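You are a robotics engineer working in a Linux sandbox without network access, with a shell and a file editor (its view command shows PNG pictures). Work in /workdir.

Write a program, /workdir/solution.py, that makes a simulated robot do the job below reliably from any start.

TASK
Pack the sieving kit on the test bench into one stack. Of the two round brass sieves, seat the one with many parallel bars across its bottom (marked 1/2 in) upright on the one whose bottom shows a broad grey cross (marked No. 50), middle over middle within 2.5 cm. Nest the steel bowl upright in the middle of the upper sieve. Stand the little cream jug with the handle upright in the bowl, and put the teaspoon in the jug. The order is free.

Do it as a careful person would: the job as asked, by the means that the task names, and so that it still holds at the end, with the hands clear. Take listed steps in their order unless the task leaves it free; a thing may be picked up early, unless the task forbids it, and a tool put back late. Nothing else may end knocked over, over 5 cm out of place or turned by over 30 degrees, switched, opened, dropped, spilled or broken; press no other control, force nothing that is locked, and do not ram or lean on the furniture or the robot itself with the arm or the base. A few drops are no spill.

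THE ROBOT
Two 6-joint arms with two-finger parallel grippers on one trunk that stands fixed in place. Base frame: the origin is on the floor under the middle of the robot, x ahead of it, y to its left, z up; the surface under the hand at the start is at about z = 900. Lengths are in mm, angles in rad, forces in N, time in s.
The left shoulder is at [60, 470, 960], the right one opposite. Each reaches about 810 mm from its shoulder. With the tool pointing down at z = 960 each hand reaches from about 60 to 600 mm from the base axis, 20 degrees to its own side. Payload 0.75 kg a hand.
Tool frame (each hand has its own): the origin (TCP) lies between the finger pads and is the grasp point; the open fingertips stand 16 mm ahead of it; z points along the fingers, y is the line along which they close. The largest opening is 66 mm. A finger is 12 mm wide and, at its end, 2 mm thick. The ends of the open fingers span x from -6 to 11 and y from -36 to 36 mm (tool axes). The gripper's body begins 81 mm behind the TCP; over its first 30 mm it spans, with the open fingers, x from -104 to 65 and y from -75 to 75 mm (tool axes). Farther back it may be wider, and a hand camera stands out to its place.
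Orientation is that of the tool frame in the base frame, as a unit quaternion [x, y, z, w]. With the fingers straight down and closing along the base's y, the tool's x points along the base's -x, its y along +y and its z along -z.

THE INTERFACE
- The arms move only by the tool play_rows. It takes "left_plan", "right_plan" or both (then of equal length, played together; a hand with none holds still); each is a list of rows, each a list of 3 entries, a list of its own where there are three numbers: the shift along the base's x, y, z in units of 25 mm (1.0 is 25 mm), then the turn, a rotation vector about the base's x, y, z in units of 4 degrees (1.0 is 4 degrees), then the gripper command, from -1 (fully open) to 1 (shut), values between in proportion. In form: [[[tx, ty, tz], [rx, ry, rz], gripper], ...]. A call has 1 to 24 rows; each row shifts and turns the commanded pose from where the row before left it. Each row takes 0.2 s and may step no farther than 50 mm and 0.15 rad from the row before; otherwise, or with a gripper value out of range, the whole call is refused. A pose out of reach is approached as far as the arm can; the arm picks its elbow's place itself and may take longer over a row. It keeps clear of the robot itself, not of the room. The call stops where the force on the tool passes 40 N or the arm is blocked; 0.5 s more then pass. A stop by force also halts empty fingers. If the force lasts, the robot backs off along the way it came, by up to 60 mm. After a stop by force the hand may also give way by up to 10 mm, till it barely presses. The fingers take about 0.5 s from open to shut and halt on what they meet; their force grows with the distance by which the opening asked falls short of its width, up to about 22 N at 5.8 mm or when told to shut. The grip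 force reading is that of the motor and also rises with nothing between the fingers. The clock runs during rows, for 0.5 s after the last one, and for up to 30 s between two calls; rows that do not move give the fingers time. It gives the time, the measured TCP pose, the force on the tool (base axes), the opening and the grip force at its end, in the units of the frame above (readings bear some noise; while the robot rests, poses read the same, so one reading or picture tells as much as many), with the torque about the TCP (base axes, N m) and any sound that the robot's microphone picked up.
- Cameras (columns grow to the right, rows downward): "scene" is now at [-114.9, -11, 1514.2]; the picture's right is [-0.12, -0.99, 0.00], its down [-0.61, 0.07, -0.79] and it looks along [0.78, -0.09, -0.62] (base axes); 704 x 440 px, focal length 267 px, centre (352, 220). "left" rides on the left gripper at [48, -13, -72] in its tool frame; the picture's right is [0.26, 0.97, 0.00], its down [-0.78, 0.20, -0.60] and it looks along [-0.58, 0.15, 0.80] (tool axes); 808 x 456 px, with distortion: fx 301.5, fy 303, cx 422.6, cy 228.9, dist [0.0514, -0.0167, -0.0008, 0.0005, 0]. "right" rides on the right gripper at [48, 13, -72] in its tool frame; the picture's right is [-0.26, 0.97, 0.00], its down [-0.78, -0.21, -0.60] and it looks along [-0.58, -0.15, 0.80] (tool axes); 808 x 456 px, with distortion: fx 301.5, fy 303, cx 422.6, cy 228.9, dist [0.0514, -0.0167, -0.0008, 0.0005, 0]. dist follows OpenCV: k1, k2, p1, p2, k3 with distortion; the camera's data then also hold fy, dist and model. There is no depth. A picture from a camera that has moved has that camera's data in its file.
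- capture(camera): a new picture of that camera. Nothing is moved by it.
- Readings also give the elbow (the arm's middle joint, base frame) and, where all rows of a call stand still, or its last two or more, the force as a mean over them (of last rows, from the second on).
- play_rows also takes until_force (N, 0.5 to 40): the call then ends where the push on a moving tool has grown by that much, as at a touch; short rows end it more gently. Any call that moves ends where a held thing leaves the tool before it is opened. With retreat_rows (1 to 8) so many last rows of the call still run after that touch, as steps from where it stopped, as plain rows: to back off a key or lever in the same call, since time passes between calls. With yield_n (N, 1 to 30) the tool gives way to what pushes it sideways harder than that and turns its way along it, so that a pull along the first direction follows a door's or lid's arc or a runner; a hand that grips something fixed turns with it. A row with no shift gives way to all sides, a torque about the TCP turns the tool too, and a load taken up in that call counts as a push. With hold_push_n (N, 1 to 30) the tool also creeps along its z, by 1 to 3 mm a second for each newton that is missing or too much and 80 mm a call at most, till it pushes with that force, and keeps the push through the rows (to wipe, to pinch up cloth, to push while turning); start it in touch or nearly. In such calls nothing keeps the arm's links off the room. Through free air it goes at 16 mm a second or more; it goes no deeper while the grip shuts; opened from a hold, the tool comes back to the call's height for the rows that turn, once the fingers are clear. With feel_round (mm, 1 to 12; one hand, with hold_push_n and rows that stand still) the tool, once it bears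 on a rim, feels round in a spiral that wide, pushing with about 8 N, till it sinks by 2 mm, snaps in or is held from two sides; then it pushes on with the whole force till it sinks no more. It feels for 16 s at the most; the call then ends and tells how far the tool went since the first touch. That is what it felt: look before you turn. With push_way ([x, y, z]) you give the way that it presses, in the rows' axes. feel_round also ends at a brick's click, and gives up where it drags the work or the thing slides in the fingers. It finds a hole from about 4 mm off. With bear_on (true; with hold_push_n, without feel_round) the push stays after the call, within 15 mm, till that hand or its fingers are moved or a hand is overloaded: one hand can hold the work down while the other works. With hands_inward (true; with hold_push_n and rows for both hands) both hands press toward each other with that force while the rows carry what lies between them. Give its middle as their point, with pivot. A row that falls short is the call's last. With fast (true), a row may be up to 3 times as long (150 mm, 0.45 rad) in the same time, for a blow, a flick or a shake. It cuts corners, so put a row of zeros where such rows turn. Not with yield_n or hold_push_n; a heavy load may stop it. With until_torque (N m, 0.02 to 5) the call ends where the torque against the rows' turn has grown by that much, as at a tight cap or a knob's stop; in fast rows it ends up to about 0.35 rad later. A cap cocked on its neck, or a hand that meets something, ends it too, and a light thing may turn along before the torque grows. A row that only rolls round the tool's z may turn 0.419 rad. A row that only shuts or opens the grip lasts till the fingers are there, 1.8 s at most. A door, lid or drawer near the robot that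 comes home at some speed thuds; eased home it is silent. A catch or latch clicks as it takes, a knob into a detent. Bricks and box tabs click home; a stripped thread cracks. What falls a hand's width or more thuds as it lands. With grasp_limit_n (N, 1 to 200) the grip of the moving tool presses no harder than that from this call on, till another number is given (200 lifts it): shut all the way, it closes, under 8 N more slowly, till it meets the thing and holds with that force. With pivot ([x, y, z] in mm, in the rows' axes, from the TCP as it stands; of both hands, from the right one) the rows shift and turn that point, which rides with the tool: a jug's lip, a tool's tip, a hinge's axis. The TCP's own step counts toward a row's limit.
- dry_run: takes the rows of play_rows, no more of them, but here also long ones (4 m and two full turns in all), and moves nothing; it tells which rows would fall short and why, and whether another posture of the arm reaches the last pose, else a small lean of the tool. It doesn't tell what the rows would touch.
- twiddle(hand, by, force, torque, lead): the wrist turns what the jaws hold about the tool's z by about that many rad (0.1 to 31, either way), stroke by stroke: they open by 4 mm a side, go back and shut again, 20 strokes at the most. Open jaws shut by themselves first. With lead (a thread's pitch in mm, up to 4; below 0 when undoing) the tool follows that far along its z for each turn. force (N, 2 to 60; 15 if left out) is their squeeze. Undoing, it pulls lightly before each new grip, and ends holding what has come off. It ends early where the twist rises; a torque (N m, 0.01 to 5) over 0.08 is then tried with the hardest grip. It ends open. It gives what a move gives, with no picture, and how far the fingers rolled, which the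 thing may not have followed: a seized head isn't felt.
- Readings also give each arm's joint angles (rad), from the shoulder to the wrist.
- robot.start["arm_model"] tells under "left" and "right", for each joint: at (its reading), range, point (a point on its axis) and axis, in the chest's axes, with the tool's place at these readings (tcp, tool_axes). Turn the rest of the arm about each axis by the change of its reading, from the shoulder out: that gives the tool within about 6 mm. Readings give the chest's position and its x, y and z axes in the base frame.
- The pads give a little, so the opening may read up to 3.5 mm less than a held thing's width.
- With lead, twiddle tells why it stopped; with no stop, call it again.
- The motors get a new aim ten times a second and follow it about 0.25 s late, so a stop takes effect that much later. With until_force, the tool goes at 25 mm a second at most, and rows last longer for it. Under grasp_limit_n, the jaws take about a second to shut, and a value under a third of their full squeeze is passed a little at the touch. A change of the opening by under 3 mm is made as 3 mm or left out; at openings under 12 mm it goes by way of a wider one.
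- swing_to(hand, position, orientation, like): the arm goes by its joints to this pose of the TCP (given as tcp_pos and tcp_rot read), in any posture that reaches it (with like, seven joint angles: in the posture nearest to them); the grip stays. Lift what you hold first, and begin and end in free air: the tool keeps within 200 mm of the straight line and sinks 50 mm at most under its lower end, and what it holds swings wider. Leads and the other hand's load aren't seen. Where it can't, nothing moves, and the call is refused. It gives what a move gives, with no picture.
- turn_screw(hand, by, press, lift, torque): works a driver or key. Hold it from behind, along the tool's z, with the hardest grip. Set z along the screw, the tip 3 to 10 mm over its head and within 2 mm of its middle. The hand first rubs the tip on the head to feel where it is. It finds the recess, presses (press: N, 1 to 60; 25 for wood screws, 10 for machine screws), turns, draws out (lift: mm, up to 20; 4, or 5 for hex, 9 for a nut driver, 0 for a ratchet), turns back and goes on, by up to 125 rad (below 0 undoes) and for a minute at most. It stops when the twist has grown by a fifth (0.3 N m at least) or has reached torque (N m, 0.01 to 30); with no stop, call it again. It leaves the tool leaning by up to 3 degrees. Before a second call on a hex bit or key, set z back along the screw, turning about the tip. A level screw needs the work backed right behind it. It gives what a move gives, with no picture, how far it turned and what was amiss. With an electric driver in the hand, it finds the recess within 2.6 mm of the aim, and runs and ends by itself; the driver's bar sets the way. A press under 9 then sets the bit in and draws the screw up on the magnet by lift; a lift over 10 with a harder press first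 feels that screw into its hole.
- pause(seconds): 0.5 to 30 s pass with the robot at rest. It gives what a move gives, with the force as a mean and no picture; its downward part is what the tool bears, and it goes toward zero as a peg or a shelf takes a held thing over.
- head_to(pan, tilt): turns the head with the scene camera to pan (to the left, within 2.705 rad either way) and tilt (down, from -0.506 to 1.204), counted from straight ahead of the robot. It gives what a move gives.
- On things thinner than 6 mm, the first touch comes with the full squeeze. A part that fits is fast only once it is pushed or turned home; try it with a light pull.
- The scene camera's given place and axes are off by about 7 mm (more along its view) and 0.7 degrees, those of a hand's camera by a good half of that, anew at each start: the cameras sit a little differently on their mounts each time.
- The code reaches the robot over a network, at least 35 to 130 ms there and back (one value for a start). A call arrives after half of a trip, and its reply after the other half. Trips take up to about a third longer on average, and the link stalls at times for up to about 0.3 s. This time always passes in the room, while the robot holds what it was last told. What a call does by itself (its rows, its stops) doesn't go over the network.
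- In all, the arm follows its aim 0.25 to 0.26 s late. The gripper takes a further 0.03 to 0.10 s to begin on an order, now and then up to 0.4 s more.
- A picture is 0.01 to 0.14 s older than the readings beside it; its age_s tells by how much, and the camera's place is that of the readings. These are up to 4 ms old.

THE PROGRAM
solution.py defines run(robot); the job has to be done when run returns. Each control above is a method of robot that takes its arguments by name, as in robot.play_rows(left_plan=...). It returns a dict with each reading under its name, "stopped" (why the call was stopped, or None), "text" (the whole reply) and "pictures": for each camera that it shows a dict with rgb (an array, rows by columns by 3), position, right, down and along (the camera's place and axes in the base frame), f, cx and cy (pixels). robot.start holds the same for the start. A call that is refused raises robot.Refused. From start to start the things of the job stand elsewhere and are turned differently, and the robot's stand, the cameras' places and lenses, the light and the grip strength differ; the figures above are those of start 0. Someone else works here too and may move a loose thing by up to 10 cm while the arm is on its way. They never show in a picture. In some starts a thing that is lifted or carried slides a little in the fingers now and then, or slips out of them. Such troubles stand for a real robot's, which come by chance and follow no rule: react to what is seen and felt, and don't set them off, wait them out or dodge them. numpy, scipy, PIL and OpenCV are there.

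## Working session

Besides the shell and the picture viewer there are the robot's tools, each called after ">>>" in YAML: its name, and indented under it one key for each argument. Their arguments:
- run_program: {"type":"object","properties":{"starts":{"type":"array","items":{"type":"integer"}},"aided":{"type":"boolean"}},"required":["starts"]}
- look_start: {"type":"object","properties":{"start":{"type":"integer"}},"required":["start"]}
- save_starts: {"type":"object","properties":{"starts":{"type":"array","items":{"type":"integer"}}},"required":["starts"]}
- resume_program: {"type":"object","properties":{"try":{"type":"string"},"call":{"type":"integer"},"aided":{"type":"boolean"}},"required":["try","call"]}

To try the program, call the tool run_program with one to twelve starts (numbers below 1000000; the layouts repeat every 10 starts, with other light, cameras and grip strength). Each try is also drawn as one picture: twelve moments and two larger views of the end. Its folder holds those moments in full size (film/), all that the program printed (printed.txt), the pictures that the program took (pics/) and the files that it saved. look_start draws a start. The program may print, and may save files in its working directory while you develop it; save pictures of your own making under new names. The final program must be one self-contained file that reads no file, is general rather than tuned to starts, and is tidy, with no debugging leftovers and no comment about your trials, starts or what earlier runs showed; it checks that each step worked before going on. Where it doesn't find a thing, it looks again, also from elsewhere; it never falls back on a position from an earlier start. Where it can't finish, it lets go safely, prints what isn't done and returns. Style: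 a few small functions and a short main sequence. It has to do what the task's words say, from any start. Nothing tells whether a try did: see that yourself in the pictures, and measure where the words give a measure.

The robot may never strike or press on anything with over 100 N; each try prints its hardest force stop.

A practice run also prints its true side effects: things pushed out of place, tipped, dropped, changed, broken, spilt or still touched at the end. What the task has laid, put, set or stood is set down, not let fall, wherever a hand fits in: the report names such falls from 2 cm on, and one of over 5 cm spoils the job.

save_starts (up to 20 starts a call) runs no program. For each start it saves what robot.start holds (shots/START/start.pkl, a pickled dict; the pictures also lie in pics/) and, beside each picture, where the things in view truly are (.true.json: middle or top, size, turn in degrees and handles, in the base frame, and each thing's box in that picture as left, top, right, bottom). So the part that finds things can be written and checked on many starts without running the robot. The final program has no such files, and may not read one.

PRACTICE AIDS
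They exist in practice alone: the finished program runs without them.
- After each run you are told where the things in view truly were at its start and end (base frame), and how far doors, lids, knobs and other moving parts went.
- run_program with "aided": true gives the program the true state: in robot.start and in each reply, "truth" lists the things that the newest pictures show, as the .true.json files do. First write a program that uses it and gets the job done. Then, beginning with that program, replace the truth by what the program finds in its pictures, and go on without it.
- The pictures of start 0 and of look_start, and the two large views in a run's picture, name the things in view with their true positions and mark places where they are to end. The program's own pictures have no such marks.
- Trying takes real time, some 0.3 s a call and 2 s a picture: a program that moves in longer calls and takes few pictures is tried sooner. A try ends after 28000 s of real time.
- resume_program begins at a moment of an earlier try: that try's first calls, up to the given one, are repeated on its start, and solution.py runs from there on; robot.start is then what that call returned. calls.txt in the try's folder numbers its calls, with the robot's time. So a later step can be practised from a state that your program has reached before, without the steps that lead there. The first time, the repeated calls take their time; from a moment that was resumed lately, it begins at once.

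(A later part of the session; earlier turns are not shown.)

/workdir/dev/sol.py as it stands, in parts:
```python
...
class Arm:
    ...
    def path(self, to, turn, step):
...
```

>>> run_program:
  starts: [200,201,202,203,204,205]

```text
start 200: the program ran to its end; ended at 244 s after 175 calls; force stops 0; side effects: none; picture: runs/030_start200/film.png
truly, at the start (base frame, mm): test sieve middle [447.0, 255.0, 926.0], turned 179.0 degrees; test sieve middle [450.0, 13.0, 926.0], turned 0.0 degrees; weighing bowl middle [445.0, -297.0, 930.0], turned 0.0 degrees; creamer jug middle [412.0, -200.0, 937.0], turned 0.0 degrees; teaspoon middle [410.0, -115.0, 907.0], turned 0.0 degrees; bench balance tare key middle [549.0, -405.0, 938.0], slid to -0.0 (shut 0.0, open 3.0); hot plate dial middle [584.0, 235.0, 939.0], turned to 0.0 degrees (shut 0.0, open 140.0); gauge plunger middle [655.0, -50.0, 1093.0], slid to -0.0 (shut 0.0, open 75.0)
truly, at the end (base frame, mm): test sieve middle [451.0, 13.0, 978.0], turned 142.0 degrees; test sieve middle [450.0, 13.0, 926.0], turned 0.0 degrees; weighing bowl middle [456.0, 8.0, 986.0], turned 3.0 degrees; creamer jug middle [464.0, 13.0, 997.0], turned 25.0 degrees; teaspoon middle [463.0, 18.0, 1022.0], turned -138.0 degrees; pan of damp stone middle [410.0, 490.0, 952.0], turned -87.0 degrees; pan of damp stone middle [410.0, 490.0, 917.0], turned -90.0 degrees; tin of asphalt binder middle [410.0, 660.0, 927.0], turned 0.0 degrees; sample cup middle [560.0, 490.0, 955.0], turned 0.0 degrees; bench balance tare key middle [549.0, -405.0, 938.0], slid to -0.0 (shut 0.0, open 3.0); asphalt core middle [410.0, 770.0, 931.0], turned 0.0 degrees; sample oven door middle [495.0, 823.0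, 1137.0], turned to 0.0 degrees (shut 0.0, open 110.0)
truly, parts that move: bench balance tare key slides from 0 (shut) to 3 (open) mm: -0 at the start, -0 to -0 on the way, -0 at the end; hot plate dial turns from 0 (shut) to 140 (open) degrees: 0 at the start, 0 to 0 on the way, 0 at the end; gauge plunger slides from 0 (shut) to 75 (open) mm: -0 at the start, -0 to -0 on the way, -0 at the end; sample oven power switch turns from -12 (shut) to 12 (open) degrees: -12 at the start, -12 to -12 on the way, -12 at the end; sample oven door turns from 0 (shut) to 110 (open) degrees: 0 at the start, 0 to 0 on the way, 0 at the end; bags drawer slides from 0 (shut) to 368 (open) mm: 0 at the start, 0 to 0 on the way, 0 at the end
Lifting again: the teaspoon is not to be seen

start 201: the program ran to its end; ended at 532 s after 349 calls; force stops 0; side effects: creamer jug tipped; creamer jug was dropped, not set down; creamer jug was let fall 13 cm into its place; picture: runs/030_start201/film.png
truly, at the start (base frame, mm): test sieve middle [427.0, 249.0, 926.0], turned 179.0 degrees; test sieve middle [430.0, 30.0, 926.0], turned 0.0 degrees; weighing bowl middle [400.0, -377.0, 930.0], turned -115.0 degrees; creamer jug middle [381.0, -224.0, 937.0], turned 3.0 degrees; teaspoon middle [410.0, -115.0, 907.0], turned 0.0 degrees; pan of damp stone middle [410.0, 490.0, 952.0], turned -87.0 degrees; pan of damp stone middle [410.0, 490.0, 917.0], turned -90.0 degrees; tin of asphalt binder middle [410.0, 660.0, 927.0], turned 0.0 degrees; sample cup middle [560.0, 490.0, 955.0], turned 0.0 degrees; sample oven power switch middle [506.0, 715.0, 957.0], turned to -12.0 degrees (shut -12.0, open 12.0); asphalt core middle [410.0, 770.0, 931.0], turned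 0.0 degrees; bench balance tare key middle [549.0, -405.0, 938.0], slid to -0.0 (shut 0.0, open 3.0); gauge plunger middle [655.0, -50.0, 1093.0], slid to -0.0 (shut 0.0, open 75.0); sample oven door middle [495.0, 823.0, 1137.0], turned to 0.0 degrees (shut 0.0, open 110.0); hot plate dial middle [584.0, 235.0, 939.0], turned to 0.0 degrees (shut 0.0, open 140.0)
truly, at the end (base frame, mm): test sieve middle [430.0, 29.0, 978.0], turned 162.0 degrees; test sieve middle [430.0, 30.0, 926.0], turned 0.0 degrees; weighing bowl middle [430.0, 31.0, 986.0], turned -94.0 degrees; creamer jug middle [400.0, -194.0, 925.0], turned -68.0 degrees; teaspoon middle [501.0, -128.0, 907.0], turned -155.0 degrees; pan of damp stone middle [410.0, 490.0, 952.0], turned -87.0 degrees; pan of damp stone middle [410.0, 490.0, 917.0], turned -90.0 degrees; tin of asphalt binder middle [410.0, 660.0, 927.0], turned 0.0 degrees; sample cup middle [560.0, 490.0, 955.0], turned 0.0 degrees; bench balance tare key middle [549.0, -405.0, 938.0], slid to -0.0 (shut 0.0, open 3.0); asphalt core middle [410.0, 770.0, 931.0], turned 0.0 degrees; sample oven door middle [495.0, 823.0, 1137.0], turned to 0.0 degrees (shut 0.0, open 110.0)
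truly, parts that move: sample oven power switch turns from -12 (shut) to 12 (open) degrees: -12 at the start, -12 to -12 on the way, -12 at the end; bench balance tare key slides from 0 (shut) to 3 (open) mm: -0 at the start, -0 to -0 on the way, -0 at the end; gauge plunger slides from 0 (shut) to 75 (open) mm: -0 at the start, -0 to -0 on the way, -0 at the end; sample oven door turns from 0 (shut) to 110 (open) degrees: 0 at the start, 0 to 0 on the way, 0 at the end; hot plate dial turns from 0 (shut) to 140 (open) degrees: 0 at the start, 0 to 0 on the way, 0 at the end; bags drawer slides from 0 (shut) to 368 (open) mm: 0 at the start, 0 to 0 on the way, 0 at the end
Looking again: stopped in row 1 (left hand): the held thing left the tool; the commanded pose is now the measured one
Looking again: the fingers missed the bowl
Looking again: stopped in row 1 (right hand): the held thing left the tool; the commanded pose is now the measured one
Looking again: the jug is not to be seen
Looking again: the jug is not to be seen
Looking again: the jug is not to be seen
Looking again: the jug is not to be seen
Looking again: the jug is not to be seen
Looking again: the jug is not to be seen
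Looking again: the jug is not to be seen
Looking again: the jug is not to be seen
Looking again: the jug is not to be seen
Looking again: the jug has been moved
Looking again: the jug is not to be seen
Looking again: the jug is not to be seen
Looking again: the jug is not to be seen
Looking again: the jug is not to be seen
Not done: the jug has not been seen in the bowl
Not done: the teaspoon has not been seen in the jug

start 202: the program ran to its end; ended at 484 s after 321 calls; force stops 0; side effects: creamer jug tipped; creamer jug was let fall 4 cm into its place; picture: runs/030_start202/film.png
truly, at the start (base frame, mm): test sieve middle [480.0, 210.0, 926.0], turned 0.0 degrees; test sieve middle [442.0, -18.0, 926.0], turned -85.0 degrees; weighing bowl middle [438.0, -396.0, 930.0], turned 172.0 degrees; creamer jug middle [394.0, -242.0, 937.0], turned 98.0 degrees; teaspoon middle [460.0, -165.0, 907.0], turned 0.0 degrees; pan of damp stone middle [460.0, 440.0, 952.0], turned -87.0 degrees; pan of damp stone middle [460.0, 440.0, 917.0], turned -90.0 degrees; tin of asphalt binder middle [460.0, 610.0, 927.0], turned 0.0 degrees; asphalt core middle [460.0, 720.0, 931.0], turned 0.0 degrees; sample cup middle [610.0, 440.0, 955.0], turned 0.0 degrees; sample oven power switch middle [556.0, 665.0, 957.0], turned to -12.0 degrees (shut -12.0, open 12.0); sample oven door middle [545.0, 773.0, 1137.0], turned to 0.0 degrees (shut 0.0, open 110.0); gauge plunger middle [705.0, -100.0, 1093.0], slid to -0.0 (shut 0.0, open 75.0)
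truly, at the end (base frame, mm): test sieve middle [442.0, -22.0, 978.0], turned -28.0 degrees; test sieve middle [442.0, -18.0, 926.0], turned -85.0 degrees; weighing bowl middle [442.0, -16.0, 986.0], turned -147.0 degrees; creamer jug middle [394.0, -231.0, 925.0], turned 167.0 degrees; teaspoon middle [420.0, -187.0, 909.0], turned -104.0 degrees; pan of damp stone middle [460.0, 440.0, 952.0], turned -87.0 degrees; pan of damp stone middle [460.0, 440.0, 917.0], turned -90.0 degrees; bench balance tare key middle [599.0, -455.0, 938.0], slid to -0.0 (shut 0.0, open 3.0); sample cup middle [610.0, 440.0, 955.0], turned 0.0 degrees
truly, parts that move: sample oven power switch turns from -12 (shut) to 12 (open) degrees: -12 at the start, -12 to -12 on the way, -12 at the end; sample oven door turns from 0 (shut) to 110 (open) degrees: 0 at the start, 0 to 0 on the way, 0 at the end; gauge plunger slides from 0 (shut) to 75 (open) mm: -0 at the start, -0 to -0 on the way, -0 at the end; bench balance tare key slides from 0 (shut) to 3 (open) mm: -0 at the start, -0 to -0 on the way, -0 at the end; hot plate dial turns from 0 (shut) to 140 (open) degrees: 0 at the start, 0 to 0 on the way, 0 at the end; bags drawer slides from 0 (shut) to 368 (open) mm: 0 at the start, 0 to 0 on the way, 0 at the end
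Looking again: stopped in row 9 (right hand): the held thing left the tool; the commanded pose is now the measured one
Looking again: the jug is not to be seen
Looking again: the jug is not to be seen
Looking again: the jug is not to be seen
Looking again: the jug is not to be seen
Looking again: the jug has been moved
Looking again: the jug is not to be seen
Looking again: the jug is not to be seen
Looking again: the jug has been moved
Looking again: the jug is not to be seen
Looking again: the jug is not to be seen
Looking again: the jug has been moved
Looking again: the jug is not to be seen
Looking again: the jug is not to be seen
Looking again: the jug is not to be seen
Looking again: the jug is not to be seen
Looking again: the jug is not to be seen
Not done: the jug has not been seen in the bowl
Not done: the teaspoon has not been seen in the jug

start 203: the program ran to its end; ended at 231 s after 159 calls; force stops 0; side effects: none; picture: runs/030_start203/film.png
truly, at the start (base frame, mm): test sieve middle [451.0, 265.0, 926.0], turned -89.0 degrees; test sieve middle [401.0, 28.0, 926.0], turned 98.0 degrees; weighing bowl middle [445.0, -297.0, 930.0], turned 0.0 degrees; creamer jug middle [412.0, -200.0, 937.0], turned 0.0 degrees; teaspoon middle [427.0, -114.0, 907.0], turned -2.0 degrees; pan of damp stone middle [410.0, 490.0, 952.0], turned -87.0 degrees; pan of damp stone middle [410.0, 490.0, 917.0], turned -90.0 degrees; tin of asphalt binder middle [410.0, 660.0, 927.0], turned 0.0 degrees; sample cup middle [560.0, 490.0, 955.0], turned 0.0 degrees; gauge plunger middle [655.0, -50.0, 1093.0], slid to -0.0 (shut 0.0, open 75.0); asphalt core middle [410.0, 770.0, 931.0], turned 0.0 degrees; sample oven door middle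 [495.0, 823.0, 1137.0], turned to 0.0 degrees (shut 0.0, open 110.0); bench balance tare key middle [549.0, -405.0, 938.0], slid to -0.0 (shut 0.0, open 3.0); hot plate dial middle [584.0, 235.0, 939.0], turned to 0.0 degrees (shut 0.0, open 140.0)
truly, at the end (base frame, mm): test sieve middle [396.0, 22.0, 978.0], turned -89.0 degrees; test sieve middle [401.0, 28.0, 926.0], turned 98.0 degrees; weighing bowl middle [393.0, 22.0, 986.0], turned 32.0 degrees; creamer jug middle [401.0, 26.0, 997.0], turned 30.0 degrees; teaspoon middle [397.0, 34.0, 1022.0], turned -97.0 degrees; pan of damp stone middle [410.0, 490.0, 952.0], turned -87.0 degrees; pan of damp stone middle [410.0, 490.0, 917.0], turned -90.0 degrees; tin of asphalt binder middle [410.0, 660.0, 927.0], turned 0.0 degrees; sample cup middle [560.0, 490.0, 955.0], turned 0.0 degrees; bench balance tare key middle [549.0, -405.0, 938.0], slid to -0.0 (shut 0.0, open 3.0); asphalt core middle [410.0, 770.0, 931.0], turned 0.0 degrees; sample oven door middle [495.0, 823.0, 1137.0], turned to 0.0 degrees (shut 0.0, open 110.0)
truly, parts that move: gauge plunger slides from 0 (shut) to 75 (open) mm: -0 at the start, -0 to -0 on the way, -0 at the end; sample oven door turns from 0 (shut) to 110 (open) degrees: 0 at the start, 0 to 0 on the way, 0 at the end; bench balance tare key slides from 0 (shut) to 3 (open) mm: -0 at the start, -0 to -0 on the way, -0 at the end; hot plate dial turns from 0 (shut) to 140 (open) degrees: 0 at the start, 0 to 0 on the way, 0 at the end; bags drawer slides from 0 (shut) to 368 (open) mm: 0 at the start, 0 to 0 on the way, 0 at the end; discs drawer slides from 0 (shut) to 368 (open) mm: 0 at the start, 0 to 0 on the way, 0 at the end; sample oven power switch turns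 from -12 (shut) to 12 (open) degrees: -12 at the start, -12 to -12 on the way, -12 at the end

start 204: the program ran to its end; ended at 289 s after 200 calls; force stops 0; side effects: none; picture: runs/030_start204/film.png
truly, at the start (base frame, mm): test sieve middle [530.0, 260.0, 926.0], turned 0.0 degrees; test sieve middle [496.0, 23.0, 926.0], turned -87.0 degrees; weighing bowl middle [545.0, -297.0, 930.0], turned 0.0 degrees; creamer jug middle [512.0, -200.0, 937.0], turned 0.0 degrees; teaspoon middle [469.0, -138.0, 907.0], turned 180.0 degrees; pan of damp stone middle [510.0, 490.0, 952.0], turned -87.0 degrees; pan of damp stone middle [510.0, 490.0, 917.0], turned -90.0 degrees; tin of asphalt binder middle [510.0, 660.0, 927.0], turned 0.0 degrees; sample cup middle [660.0, 490.0, 955.0], turned 0.0 degrees; asphalt core middle [510.0, 770.0, 931.0], turned 0.0 degrees; sample oven power switch middle [606.0, 715.0, 957.0], turned to -12.0 degrees (shut -12.0, open 12.0)
truly, at the end (base frame, mm): test sieve middle [488.0, 21.0, 978.0], turned -38.0 degrees; test sieve middle [496.0, 23.0, 926.0], turned -87.0 degrees; weighing bowl middle [493.0, 24.0, 986.0], turned 10.0 degrees; creamer jug middle [500.0, 30.0, 997.0], turned 19.0 degrees; teaspoon middle [497.0, 39.0, 1022.0], turned -122.0 degrees; pan of damp stone middle [510.0, 490.0, 952.0], turned -87.0 degrees; pan of damp stone middle [510.0, 490.0, 917.0], turned -90.0 degrees; tin of asphalt binder middle [510.0, 660.0, 927.0], turned 0.0 degrees
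truly, parts that move: sample oven power switch turns from -12 (shut) to 12 (open) degrees: -12 at the start, -12 to -12 on the way, -12 at the end; hot plate dial turns from 0 (shut) to 140 (open) degrees: 0 at the start, 0 to 0 on the way, 0 at the end; gauge plunger slides from 0 (shut) to 75 (open) mm: -0 at the start, -0 to -0 on the way, -0 at the end; bench balance tare key slides from 0 (shut) to 3 (open) mm: -0 at the start, -0 to -0 on the way, -0 at the end; bags drawer slides from 0 (shut) to 368 (open) mm: 0 at the start, 0 to 0 on the way, 0 at the end; discs drawer slides from 0 (shut) to 368 (open) mm: 0 at the start, 0 to 0 on the way, 0 at the end
Looking again: the fingers missed the teaspoon
Looking again: the bowl has been moved

start 205: the program ran to its end; ended at 266 s after 179 calls; force stops 0; side effects: none; picture: runs/030_start205/film.png
truly, at the start (base frame, mm): test sieve middle [427.0, 200.0, 926.0], turned -90.0 degrees; test sieve middle [423.0, -19.0, 926.0], turned -89.0 degrees; weighing bowl middle [388.0, -403.0, 930.0], turned 41.0 degrees; creamer jug middle [412.0, -250.0, 937.0], turned 0.0 degrees; teaspoon middle [445.0, -174.0, 907.0], turned 171.0 degrees; pan of damp stone middle [410.0, 440.0, 952.0], turned -87.0 degrees; pan of damp stone middle [410.0, 440.0, 917.0], turned -90.0 degrees; tin of asphalt binder middle [410.0, 610.0, 927.0], turned 0.0 degrees; sample cup middle [560.0, 440.0, 955.0], turned 0.0 degrees; sample oven power switch middle [506.0, 665.0, 957.0], turned to -12.0 degrees (shut -12.0, open 12.0); asphalt core middle [410.0, 720.0, 931.0], turned 0.0 degrees; sample oven door middle [495.0, 773.0, 1137.0], turned to 0.0 degrees (shut 0.0, open 110.0); gauge plunger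 middle [655.0, -100.0, 1093.0], slid to -0.0 (shut 0.0, open 75.0); bench balance tare key middle [549.0, -455.0, 938.0], slid to -0.0 (shut 0.0, open 3.0)
truly, at the end (base frame, mm): test sieve middle [418.0, -23.0, 978.0], turned -112.0 degrees; test sieve middle [423.0, -19.0, 926.0], turned -89.0 degrees; weighing bowl middle [415.0, -23.0, 986.0], turned 94.0 degrees; creamer jug middle [423.0, -14.0, 997.0], turned 20.0 degrees; teaspoon middle [421.0, 1.0, 1027.0], turned -124.0 degrees; pan of damp stone middle [410.0, 440.0, 952.0], turned -87.0 degrees; pan of damp stone middle [410.0, 440.0, 917.0], turned -90.0 degrees; tin of asphalt binder middle [410.0, 610.0, 927.0], turned 0.0 degrees; bench balance tare key middle [549.0, -455.0, 938.0], slid to -0.0 (shut 0.0, open 3.0); asphalt core middle [410.0, 720.0, 931.0], turned 0.0 degrees; sample cup middle [560.0, 440.0, 955.0], turned 0.0 degrees; sample oven power switch middle [506.0, 665.0, 957.0], turned to -12.0 degrees (shut -12.0, open 12.0); sample oven door middle [495.0, 773.0, 1137.0], turned to 0.0 degrees (shut 0.0, open 110.0)
truly, parts that move: sample oven power switch turns from -12 (shut) to 12 (open) degrees: -12 at the start, -12 to -12 on the way, -12 at the end; sample oven door turns from 0 (shut) to 110 (open) degrees: 0 at the start, 0 to 0 on the way, 0 at the end; gauge plunger slides from 0 (shut) to 75 (open) mm: -0 at the start, -0 to -0 on the way, -0 at the end; bench balance tare key slides from 0 (shut) to 3 (open) mm: -0 at the start, -0 to -0 on the way, -0 at the end; hot plate dial turns from 0 (shut) to 140 (open) degrees: 0 at the start, 0 to 0 on the way, 0 at the end; bags drawer slides from 0 (shut) to 368 (open) mm: 0 at the start, 0 to 0 on the way,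 0 at the end; discs drawer slides from 0 (shut) to 368 (open) mm: 0 at the start, 0 to 0 on the way, 0 at the end
Looking again: the fingers missed the bowl
```

```bash
cd /workdir; head -c 1500 runs/030_start202/calls.txt; echo; grep -n "left the tool" runs/030_start20[12]/calls.txt | cut -c1-300; ls runs/030_start202; ls runs/030_start202/pics | grep png | tr '\n' ' '
```

```text
1 1.2 s play_rows
2 3.0 s play_rows
3 4.1 s head_to
4 4.2 s capture
5 9.6 s play_rows
6 9.7 s capture
7 10.1 s capture
8 12.6 s play_rows
9 12.6 s capture
10 13.2 s capture
11 16.8 s play_rows
12 17.8 s play_rows
13 17.9 s capture
14 18.4 s capture
15 24.0 s play_rows
16 24.9 s play_rows
17 25.0 s capture
18 26.7 s play_rows
19 28.3 s play_rows
20 29.3 s play_rows
21 29.4 s capture
22 30.9 s play_rows
23 31.7 s play_rows
24 35.1 s play_rows
25 35.8 s play_rows
26 39.2 s play_rows
27 40.8 s play_rows
28 43.1 s play_rows
29 44.1 s play_rows
30 49.5 s play_rows
31 50.2 s play_rows
32 51.0 s play_rows
33 51.0 s capture
34 51.1 s capture
35 53.9 s play_rows
36 54.6 s play_rows
37 54.7 s capture
38 54.8 s capture
39 57.2 s play_rows
40 58.3 s play_rows
41 59.5 s play_rows
42 60.6 s play_rows
43 60.7 s capture
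44 60.8 s capture
45 63.5 s play_rows
46 64.6 s play_rows
47 66.0 s play_rows
48 66.9 s play_rows
49 70.9 s play_rows
50 71.0 s capture
51 71.1 s capture
52 75.5 s play_rows
53 76.7 s head_to
54 76.8 s capture
55 80.3 s play_rows
56 80.4 s capture
57 80.9 s capture
58 84.6 s play_rows
59 85.5 s play_rows
60 85.6 s capture
61 86.1 s capture
62 88.3 s play_rows
63 88.4 s capture
64 90.4 s play_rows
65 91.4 s play_rows
66 92.3 s play_rows
67 93.3 s play_rows
68 94.3 s play_rows
69 95.8 s play_rows
70 97.8 s play_rows
71 98.8 s play_rows
72 101.8 s play_rows
73 101.8 s capture
74 102.0 s capture
75 104.5 s play_rows
76 105.3 s play_rows
77 105.3 s capture
78 105.4 s capture
79 108
calls.txt
film
film.png
pics
printed.txt
solution.py
000_left.png 000_right.png 000_scene.png 004_scene.png 007_scene.png 008_left.png 010_scene.png 011_left.png 015_scene.png 016_right.png 020_right.png 025_right.png 040_scene.png 041_left.png 044_scene.png 045_left.png 051_scene.png 052_left.png 059_scene.png 060_left.png 064_scene.png 066_scene.png 067_right.png 071_scene.png 072_left.png 074_left.png 086_scene.png 087_right.png 090_scene.png 091_right.png 095_scene.png 096_right.png 106_scene.png 108_scene.png 109_left.png 112_scene.png 113_right.png 115_right.png 126_scene.png 127_left.png 130_scene.png 131_left.png 134_scene.png 135_left.png 143_scene.png 145_scene.png 146_left.png 149_scene.png 150_right.png 152_right.png 167_scene.png 169_scene.png 170_left.png 173_scene.png 174_right.png 179_scene.png 181_scene.png 182_left.png 185_scene.png 186_right.png 191_scene.png 193_scene.png 194_left.png 197_scene.png 198_right.png 202_scene.png 204_scene.png 205_left.png 208_scene.png 209_right.png 213_scene.png 215_scene.png 216_left.png 219_scene.png 223_scene.png 225_scene.png 226_left.png 229_scene.png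 230_right.png 234_scene.png 236_scene.png 237_left.png 240_scene.png 241_right.png 245_scene.png 247_scene.png 248_left.png 251_scene.png 255_scene.png 257_scene.png 258_left.png 261_scene.png 262_right.png 266_scene.png 268_scene.png 269_left.png 272_scene.png 273_right.png 277_scene.png 279_scene.png 280_left.png 283_scene.png 287_scene.png 289_scene.png 290_left.png 293_scene.png 294_right.png 298_scene.png 300_scene.png 301_left.png 304_scene.png 305_right.png 309_scene.png 311_scene.png 312_left.png 315_scene.png 316_right.png 321_scene.png 323_scene.png 324_left.png 327_scene.png 328_right.png 332_scene.png 334_scene.png 335_left.png 338_scene.png 339_right.png 
```

View /workdir/runs/030_start202/film.png

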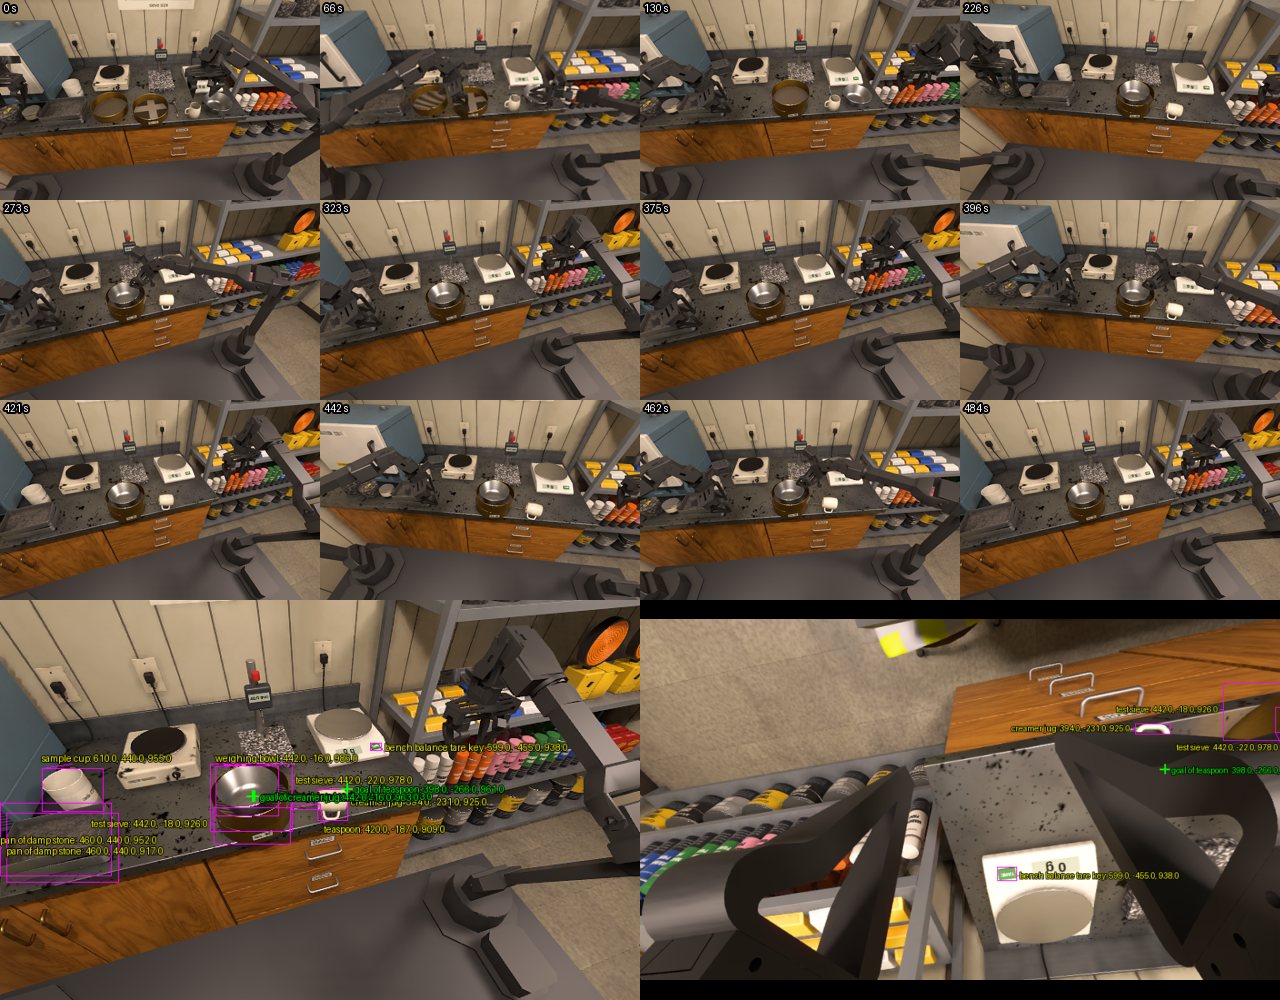

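```bash
cd /workdir; grep -n head_to runs/030_start202/calls.txt | head -7; sed -n 122,150p runs/030_start202/calls.txt | tr '\n' ';'; echo; grep head_to runs/030_start201/calls.txt | head -10;  sed -n 165,205p runs/030_start201/calls.txt | tr '\n' ';'; ls runs/030_start201/pics | grep png | tr '\n' ' ' | cut -c600-1300; cat dev/tap.py; cat dev/t31.py
```

```text
3:3 4.1 s head_to
53:53 76.7 s head_to
89:89 126.0 s head_to
123:123 175.0 s head_to
145:145 208.4 s head_to
157:157 226.0 s head_to
169:169 243.2 s head_to
122 173.9 s play_rows;123 175.0 s head_to;124 175.1 s capture;125 179.1 s play_rows;126 179.2 s capture;127 180.0 s capture;128 183.9 s play_rows;129 184.9 s play_rows;130 184.9 s capture;131 185.8 s capture;132 187.9 s play_rows;133 187.9 s capture;134 189.7 s play_rows;135 190.8 s play_rows;136 192.0 s play_rows;137 193.0 s play_rows;138 194.5 s play_rows;139 197.4 s play_rows;140 200.2 s play_rows;141 201.5 s play_rows;142 202.7 s play_rows;143 204.1 s play_rows;144 207.2 s play_rows;145 208.4 s head_to;146 208.5 s capture;147 212.7 s play_rows;148 212.7 s capture;149 213.5 s capture;150 216.7 s play_rows;
3 4.5 s head_to
54 77.7 s head_to
78 110.1 s head_to
114 158.4 s head_to
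136 189.6 s head_to
171 246.8 s head_to
195 280.7 s head_to
207 299.9 s head_to
218 320.5 s head_to
229 337.9 s head_to
165 232.5 s capture;166 236.4 s play_rows;167 237.6 s play_rows;168 239.1 s play_rows;169 241.9 s play_rows;170 245.7 s play_rows;171 246.8 s head_to;172 246.9 s capture;173 251.1 s play_rows;174 251.1 s capture;175 252.1 s capture;176 255.4 s play_rows;177 256.4 s play_rows;178 256.5 s capture;179 257.4 s capture;180 259.5 s play_rows;181 259.6 s capture;182 261.3 s play_rows;183 262.2 s play_rows;184 263.2 s play_rows;185 264.2 s play_rows;186 265.0 s play_rows;187 266.5 s play_rows;188 269.1 s play_rows;189 270.4 s play_rows;190 273.2 s play_rows;191 274.6 s play_rows;192 275.8 s play_rows;193 277.1 s play_rows;194 279.5 s play_rows;195 280.7 s head_to;196 280.7 s capture;197 284.9 s play_rows;198 284.9 s capture;199 285.7 s capture;200 289.9 s play_rows;201 291.1 s play_rows;202 291.9 s play_rows;203 291.9 s capture;204 292.1 s capture;205 295.8 s play_rows;.png 155_scene.png 157_scene.png 158_left.png 161_scene.png 162_right.png 164_right.png 175_scene.png 176_left.png 179_scene.png 180_left.png 183_scene.png 184_left.png 192_scene.png 194_scene.png 195_left.png 198_scene.png 199_right.png 201_right.png 217_scene.png 219_scene.png 220_right.png 224_scene.png 225_left.png 229_scene.png 231_scene.png 232_right.png 235_scene.png 236_left.png 240_scene.png 242_scene.png 243_right.png 246_scene.png 247_left.png 251_scene.png 253_scene.png 254_right.png 257_scene.png 258_left.png 262_scene.png 264_scene.png 265_right.png 268_scene.png 269_left.png 273_scene.png 275_scene.png 276_right.png 279_scene.png 280_left.png 284_scene.png 286_scene.png 287_rig
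import numpy as np
import pickle as _pickle
class Tap:
    def __init__(s,robot,verbose=True):
        s._r=robot; s.start=robot.start; s.Refused=robot.Refused; s.log=[('start',{},{k:v for k,v in robot.start.items() if k!='pictures'})]; s.verbose=verbose; s.truth=robot.start.get('truth'); s.n=0; s.cam='start'; s.t=0
    def __getattr__(s,k):
        def call(**kw):
            r=getattr(s._r,k)(**kw); s.n+=1
            s.log.append((k,kw,{a:b for a,b in r.items() if a!='pictures'}))
            if k=='capture':
                s.cam=kw['camera']
                if r.get('truth'): s.truth=r['truth']
            if k=='play_rows' and s.verbose:
                for h in('left','right'):
                    if h+'_plan' in kw:
                        P=kw[h+'_plan']; d=np.sum([p[0] for p in P],0)*25
                        extra=[l for l in r['text'].split('\n') if not any(l.startswith(q) for q in('time','left','right','chest','head','stop'))]
                        print(' #%d'%s.n,h[0],'PUSH %.1fs'%(r['time']-s.t) if 'hold_push_n' in kw else 'd',np.round(d).astype(int),'at',np.round(r[h+'_tcp_pos']).astype(int),'F',np.round(r[h+'_contact_force']).astype(int),'gap',r[h+'_finger_gap'],(r['stopped'] or '').split('): ')[-1][:60],extra or '')
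            s.t=r.get('time',s.t)
            return r
        return call
    def save(s): _pickle.dump(s.log,open('log.pkl','wb'))
import sys,pickle,glob,numpy as np
from scipy.spatial.transform import Rotation as Rot
DOWN=Rot.from_quat([0,1,0,0])
for d in sorted(glob.glob('/workdir/runs/01[5-9]*')+glob.glob('/workdir/runs/0[2-9]*')) if len(sys.argv)==1 else sys.argv[1:]:
    try: L=pickle.load(open(d+'/log.pkl','rb'))
    except Exception: continue
    for n,c in enumerate(L):
        if c[0]=='play_rows' and 'left the tool' in (c[2].get('stopped') or ''):
            h='left' if 'left_plan' in c[1] else 'right'; a=L[n-1][2]
            T=lambda k:{t['name'][:4]+str(i if 'sieve' in t['name'] else ''):(t['centre'],t['tilt'],t['yaw']) for i,t in enumerate(L[k][2].get('truth') or []) if any(x in t['name'] for x in('jug','spoon','bowl','sieve'))}
            A,B=T(n-1),T(min(n+1,len(L)-1))
            print(d[-11:],n,'gap',a[h+'_finger_gap'],'rise',(np.array(c[2][h+'_tcp_pos'])-a[h+'_tcp_pos']).round(),np.degrees((Rot.from_quat(a[h+'_tcp_rot'])*DOWN.inv()).as_euler('ZXY')).round(),[(k,A[k],B.get(k)) for k in A if k in B and np.abs(np.array(A[k][0])-B[k][0]).max()>3])
```

```bash
cd /workdir; cat > solution.py <<'E'
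import sys; sys.path.insert(0,'/workdir/dev')
import spy, sol
class End(Exception): pass
def run(robot):
    sv=sol.survey; n=[0]
    def survey(*a):
        v=sv(*a); n[0]+=1
        if n[0]>1: raise End
        return v
    sol.survey=survey
    spy.run(robot)
E
cp solution.py dev/wrap1.py
```

```text
(no output)
```

>>> resume_program:
  try: "030_start202"
  call: 124
  aided: true

```text
start 202: the program ran to its end; ended at 181 s after 6 calls; force stops 0; side effects: none; picture: runs/031_start202/film.png
truly, at the start (base frame, mm): test sieve middle [480.0, 210.0, 926.0], turned 0.0 degrees; test sieve middle [442.0, -18.0, 926.0], turned -85.0 degrees; weighing bowl middle [438.0, -396.0, 930.0], turned 172.0 degrees; creamer jug middle [394.0, -242.0, 937.0], turned 98.0 degrees; teaspoon middle [460.0, -165.0, 907.0], turned 0.0 degrees; pan of damp stone middle [460.0, 440.0, 952.0], turned -87.0 degrees; pan of damp stone middle [460.0, 440.0, 917.0], turned -90.0 degrees; tin of asphalt binder middle [460.0, 610.0, 927.0], turned 0.0 degrees; asphalt core middle [460.0, 720.0, 931.0], turned 0.0 degrees; sample cup middle [610.0, 440.0, 955.0], turned 0.0 degrees; sample oven power switch middle [556.0, 665.0, 957.0], turned to -12.0 degrees (shut -12.0, open 12.0); sample oven door middle [545.0, 773.0, 1137.0], turned to 0.0 degrees (shut 0.0, open 110.0); gauge plunger middle [705.0, -100.0, 1093.0], slid to -0.0 (shut 0.0, open 75.0)
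truly, at the end (base frame, mm): test sieve middle [442.0, -22.0, 978.0], turned -28.0 degrees; test sieve middle [442.0, -18.0, 926.0], turned -85.0 degrees; weighing bowl middle [442.0, -16.0, 986.0], turned -147.0 degrees; creamer jug middle [393.0, -242.0, 937.0], turned 101.0 degrees; teaspoon middle [414.0, -243.0, 968.0], turned -140.0 degrees; pan of damp stone middle [460.0, 440.0, 952.0], turned -87.0 degrees; pan of damp stone middle [460.0, 440.0, 917.0], turned -90.0 degrees; tin of asphalt binder middle [460.0, 610.0, 927.0], turned 0.0 degrees; asphalt core middle [460.0, 720.0, 931.0], turned 0.0 degrees; bench balance tare key middle [599.0, -455.0, 938.0], slid to -0.0 (shut 0.0, open 3.0); sample oven power switch middle [556.0, 665.0, 957.0], turned to -12.0 degrees (shut -12.0, open 12.0); sample cup middle [610.0, 440.0, 955.0], turned 0.0 degrees; sample oven door middle [545.0, 773.0, 1137.0], turned to 0.0 degrees (shut 0.0, open 110.0)
truly, parts that move: sample oven power switch turns from -12 (shut) to 12 (open) degrees: -12 at the start, -12 to -12 on the way, -12 at the end; sample oven door turns from 0 (shut) to 110 (open) degrees: 0 at the start, 0 to 0 on the way, 0 at the end; gauge plunger slides from 0 (shut) to 75 (open) mm: -0 at the start, -0 to -0 on the way, -0 at the end; hot plate dial turns from 0 (shut) to 140 (open) degrees: 0 at the start, 0 to 0 on the way, 0 at the end; bags drawer slides from 0 (shut) to 368 (open) mm: 0 at the start, 0 to 0 on the way, 0 at the end; bench balance tare key slides from 0 (shut) to 3 (open) mm: -0 at the start, -0 to -0 on the way, -0 at the end
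<run_path>.End
```

>>> resume_program:
  try: "030_start201"
  call: 172
  aided: true

```text
start 201: the program ran to its end; ended at 253 s after 6 calls; force stops 0; side effects: none; picture: runs/032_start201/film.png
truly, at the start (base frame, mm): test sieve middle [427.0, 249.0, 926.0], turned 179.0 degrees; test sieve middle [430.0, 30.0, 926.0], turned 0.0 degrees; weighing bowl middle [400.0, -377.0, 930.0], turned -115.0 degrees; creamer jug middle [381.0, -224.0, 937.0], turned 3.0 degrees; teaspoon middle [410.0, -115.0, 907.0], turned 0.0 degrees; pan of damp stone middle [410.0, 490.0, 952.0], turned -87.0 degrees; pan of damp stone middle [410.0, 490.0, 917.0], turned -90.0 degrees; tin of asphalt binder middle [410.0, 660.0, 927.0], turned 0.0 degrees; sample cup middle [560.0, 490.0, 955.0], turned 0.0 degrees; sample oven power switch middle [506.0, 715.0, 957.0], turned to -12.0 degrees (shut -12.0, open 12.0); asphalt core middle [410.0, 770.0, 931.0], turned 0.0 degrees; bench balance tare key middle [549.0, -405.0, 938.0], slid to -0.0 (shut 0.0, open 3.0); gauge plunger middle [655.0, -50.0, 1093.0], slid to -0.0 (shut 0.0, open 75.0); sample oven door middle [495.0, 823.0, 1137.0], turned to 0.0 degrees (shut 0.0, open 110.0); hot plate dial middle [584.0, 235.0, 939.0], turned to 0.0 degrees (shut 0.0, open 140.0)
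truly, at the end (base frame, mm): test sieve middle [430.0, 29.0, 978.0], turned 162.0 degrees; test sieve middle [430.0, 30.0, 926.0], turned 0.0 degrees; weighing bowl middle [430.0, 31.0, 986.0], turned -94.0 degrees; creamer jug middle [381.0, -224.0, 937.0], turned 3.0 degrees; teaspoon middle [387.0, -213.0, 967.0], turned -142.0 degrees; pan of damp stone middle [410.0, 490.0, 952.0], turned -87.0 degrees; pan of damp stone middle [410.0, 490.0, 917.0], turned -90.0 degrees; tin of asphalt binder middle [410.0, 660.0, 927.0], turned 0.0 degrees; sample cup middle [560.0, 490.0, 955.0], turned 0.0 degrees; bench balance tare key middle [549.0, -405.0, 938.0], slid to -0.0 (shut 0.0, open 3.0); asphalt core middle [410.0, 770.0, 931.0], turned 0.0 degrees; sample oven door middle [495.0, 823.0, 1137.0], turned to 0.0 degrees (shut 0.0, open 110.0)
truly, parts that move: sample oven power switch turns from -12 (shut) to 12 (open) degrees: -12 at the start, -12 to -12 on the way, -12 at the end; bench balance tare key slides from 0 (shut) to 3 (open) mm: -0 at the start, -0 to -0 on the way, -0 at the end; gauge plunger slides from 0 (shut) to 75 (open) mm: -0 at the start, -0 to -0 on the way, -0 at the end; sample oven door turns from 0 (shut) to 110 (open) degrees: 0 at the start, 0 to 0 on the way, 0 at the end; hot plate dial turns from 0 (shut) to 140 (open) degrees: 0 at the start, 0 to 0 on the way, 0 at the end; bags drawer slides from 0 (shut) to 368 (open) mm: 0 at the start, 0 to 0 on the way, 0 at the end
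<run_path>.End
```

```bash
cd /workdir; cat runs/031_start202/notes.txt | cut -c1-180 | tail -22
```

```text
== survey []
    .scan 1/2  [484. -14. 900.] q0.54
    .scan 1/2  [430. -13. 952.] q0.60
    .scan No.  [ 406. -392.  900.] q0.31
    .scan No.  [436. -10. 900.] q0.42
    .scan jug [ 388. -243.  900.] q0.71
    .scan jug [464. -12. 958.] q0.28
    .scan bowl [ 566. -325.  900.] q0.34
    .scan bowl [430.  -8. 956.] q0.76
    scan ['s2'] No. 50 sieve q0.42 [436 -10 900]  lean [0 0 0] ERR [-6  8  0] true [442 -18 900] tilt 0 yaw -85.0
    scan ['s2'] 1/2 in sieve q0.60 [430 -13 952]  lean [0 0 0] ERR [-12   9   0] true [442 -22 952] tilt 0 yaw -28.0
    scan ['s2'] jug q0.71 [ 388 -243  900]  lean [  0   0 100] ERR [-8 12  0] true [ 396 -255  900] tilt 0 yaw 101.0
    scan ['s2'] bowl q0.76 [430  -8 956]  lean [0 0 0] ERR [-12   8   0] true [442 -16 956] tilt 0 yaw -147.0
    scan_spoon [(514, 90, 0), (342, -455, 265), (580, 87, 175)]
== survey []
Traceback (most recent call last):
  File "/workdir/dev/spy.py", line 78, in run
  File "/workdir/dev/sol.py", line 796, in run
  File "/workdir/dev/spy.py", line 58, in g
  File "solution.py", line 8, in survey
<run_path>.End
```

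```bash
cd /workdir; sed -i 's/n\[0\]>1/n[0]>2/' solution.py; cp solution.py dev/wrap1.py
```

```text
(no output)
```

>>> resume_program:
  try: "030_start202"
  call: 124
  aided: true

```text
start 202: the program ran to its end; ended at 227 s after 40 calls; force stops 0; side effects: none; picture: runs/033_start202/film.png
truly, at the start (base frame, mm): test sieve middle [480.0, 210.0, 926.0], turned 0.0 degrees; test sieve middle [442.0, -18.0, 926.0], turned -85.0 degrees; weighing bowl middle [438.0, -396.0, 930.0], turned 172.0 degrees; creamer jug middle [394.0, -242.0, 937.0], turned 98.0 degrees; teaspoon middle [460.0, -165.0, 907.0], turned 0.0 degrees; pan of damp stone middle [460.0, 440.0, 952.0], turned -87.0 degrees; pan of damp stone middle [460.0, 440.0, 917.0], turned -90.0 degrees; tin of asphalt binder middle [460.0, 610.0, 927.0], turned 0.0 degrees; asphalt core middle [460.0, 720.0, 931.0], turned 0.0 degrees; sample cup middle [610.0, 440.0, 955.0], turned 0.0 degrees; sample oven power switch middle [556.0, 665.0, 957.0], turned to -12.0 degrees (shut -12.0, open 12.0); sample oven door middle [545.0, 773.0, 1137.0], turned to 0.0 degrees (shut 0.0, open 110.0); gauge plunger middle [705.0, -100.0, 1093.0], slid to -0.0 (shut 0.0, open 75.0)
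truly, at the end (base frame, mm): test sieve middle [442.0, -22.0, 978.0], turned -28.0 degrees; test sieve middle [442.0, -18.0, 926.0], turned -85.0 degrees; weighing bowl middle [437.0, -18.0, 986.0], turned -147.0 degrees; creamer jug middle [431.0, -6.0, 997.0], turned 85.0 degrees; teaspoon middle [444.0, -11.0, 1022.0], turned -150.0 degrees; pan of damp stone middle [460.0, 440.0, 952.0], turned -87.0 degrees; pan of damp stone middle [460.0, 440.0, 917.0], turned -90.0 degrees; tin of asphalt binder middle [460.0, 610.0, 927.0], turned 0.0 degrees; asphalt core middle [460.0, 720.0, 931.0], turned 0.0 degrees; sample oven power switch middle [556.0, 665.0, 957.0], turned to -12.0 degrees (shut -12.0, open 12.0); sample cup middle [610.0, 440.0, 955.0], turned 0.0 degrees; bench balance tare key middle [599.0, -455.0, 938.0], slid to -0.0 (shut 0.0, open 3.0); sample oven door middle [545.0, 773.0, 1137.0], turned to 0.0 degrees (shut 0.0, open 110.0)
truly, parts that move: sample oven power switch turns from -12 (shut) to 12 (open) degrees: -12 at the start, -12 to -12 on the way, -12 at the end; sample oven door turns from 0 (shut) to 110 (open) degrees: 0 at the start, 0 to 0 on the way, 0 at the end; gauge plunger slides from 0 (shut) to 75 (open) mm: -0 at the start, -0 to -0 on the way, -0 at the end; bench balance tare key slides from 0 (shut) to 3 (open) mm: -0 at the start, -0 to -0 on the way, -0 at the end; hot plate dial turns from 0 (shut) to 140 (open) degrees: 0 at the start, 0 to 0 on the way, 0 at the end; bags drawer slides from 0 (shut) to 368 (open) mm: 0 at the start, 0 to 0 on the way, 0 at the end
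<run_path>.End
```

>>> resume_program:
  try: "030_start201"
  call: 172
  aided: true

```text
start 201: the program ran to its end; ended at 300 s after 41 calls; force stops 0; side effects: none; picture: runs/034_start201/film.png
truly, at the start (base frame, mm): test sieve middle [427.0, 249.0, 926.0], turned 179.0 degrees; test sieve middle [430.0, 30.0, 926.0], turned 0.0 degrees; weighing bowl middle [400.0, -377.0, 930.0], turned -115.0 degrees; creamer jug middle [381.0, -224.0, 937.0], turned 3.0 degrees; teaspoon middle [410.0, -115.0, 907.0], turned 0.0 degrees; pan of damp stone middle [410.0, 490.0, 952.0], turned -87.0 degrees; pan of damp stone middle [410.0, 490.0, 917.0], turned -90.0 degrees; tin of asphalt binder middle [410.0, 660.0, 927.0], turned 0.0 degrees; sample cup middle [560.0, 490.0, 955.0], turned 0.0 degrees; sample oven power switch middle [506.0, 715.0, 957.0], turned to -12.0 degrees (shut -12.0, open 12.0); asphalt core middle [410.0, 770.0, 931.0], turned 0.0 degrees; bench balance tare key middle [549.0, -405.0, 938.0], slid to -0.0 (shut 0.0, open 3.0); gauge plunger middle [655.0, -50.0, 1093.0], slid to -0.0 (shut 0.0, open 75.0); sample oven door middle [495.0, 823.0, 1137.0], turned to 0.0 degrees (shut 0.0, open 110.0); hot plate dial middle [584.0, 235.0, 939.0], turned to 0.0 degrees (shut 0.0, open 140.0)
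truly, at the end (base frame, mm): test sieve middle [430.0, 29.0, 978.0], turned 162.0 degrees; test sieve middle [430.0, 30.0, 926.0], turned 0.0 degrees; weighing bowl middle [427.0, 31.0, 986.0], turned -93.0 degrees; creamer jug middle [436.0, 37.0, 997.0], turned 25.0 degrees; teaspoon middle [436.0, 50.0, 1027.0], turned -119.0 degrees; pan of damp stone middle [410.0, 490.0, 952.0], turned -87.0 degrees; pan of damp stone middle [410.0, 490.0, 917.0], turned -90.0 degrees; tin of asphalt binder middle [410.0, 660.0, 927.0], turned 0.0 degrees; sample cup middle [560.0, 490.0, 955.0], turned 0.0 degrees; bench balance tare key middle [549.0, -405.0, 938.0], slid to -0.0 (shut 0.0, open 3.0); asphalt core middle [410.0, 770.0, 931.0], turned 0.0 degrees; sample oven door middle [495.0, 823.0, 1137.0], turned to 0.0 degrees (shut 0.0, open 110.0)
truly, parts that move: sample oven power switch turns from -12 (shut) to 12 (open) degrees: -12 at the start, -12 to -12 on the way, -12 at the end; bench balance tare key slides from 0 (shut) to 3 (open) mm: -0 at the start, -0 to -0 on the way, -0 at the end; gauge plunger slides from 0 (shut) to 75 (open) mm: -0 at the start, -0 to -0 on the way, -0 at the end; sample oven door turns from 0 (shut) to 110 (open) degrees: 0 at the start, 0 to 0 on the way, 0 at the end; hot plate dial turns from 0 (shut) to 140 (open) degrees: 0 at the start, 0 to 0 on the way, 0 at the end; bags drawer slides from 0 (shut) to 368 (open) mm: 0 at the start, 0 to 0 on the way, 0 at the end
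<run_path>.End
```

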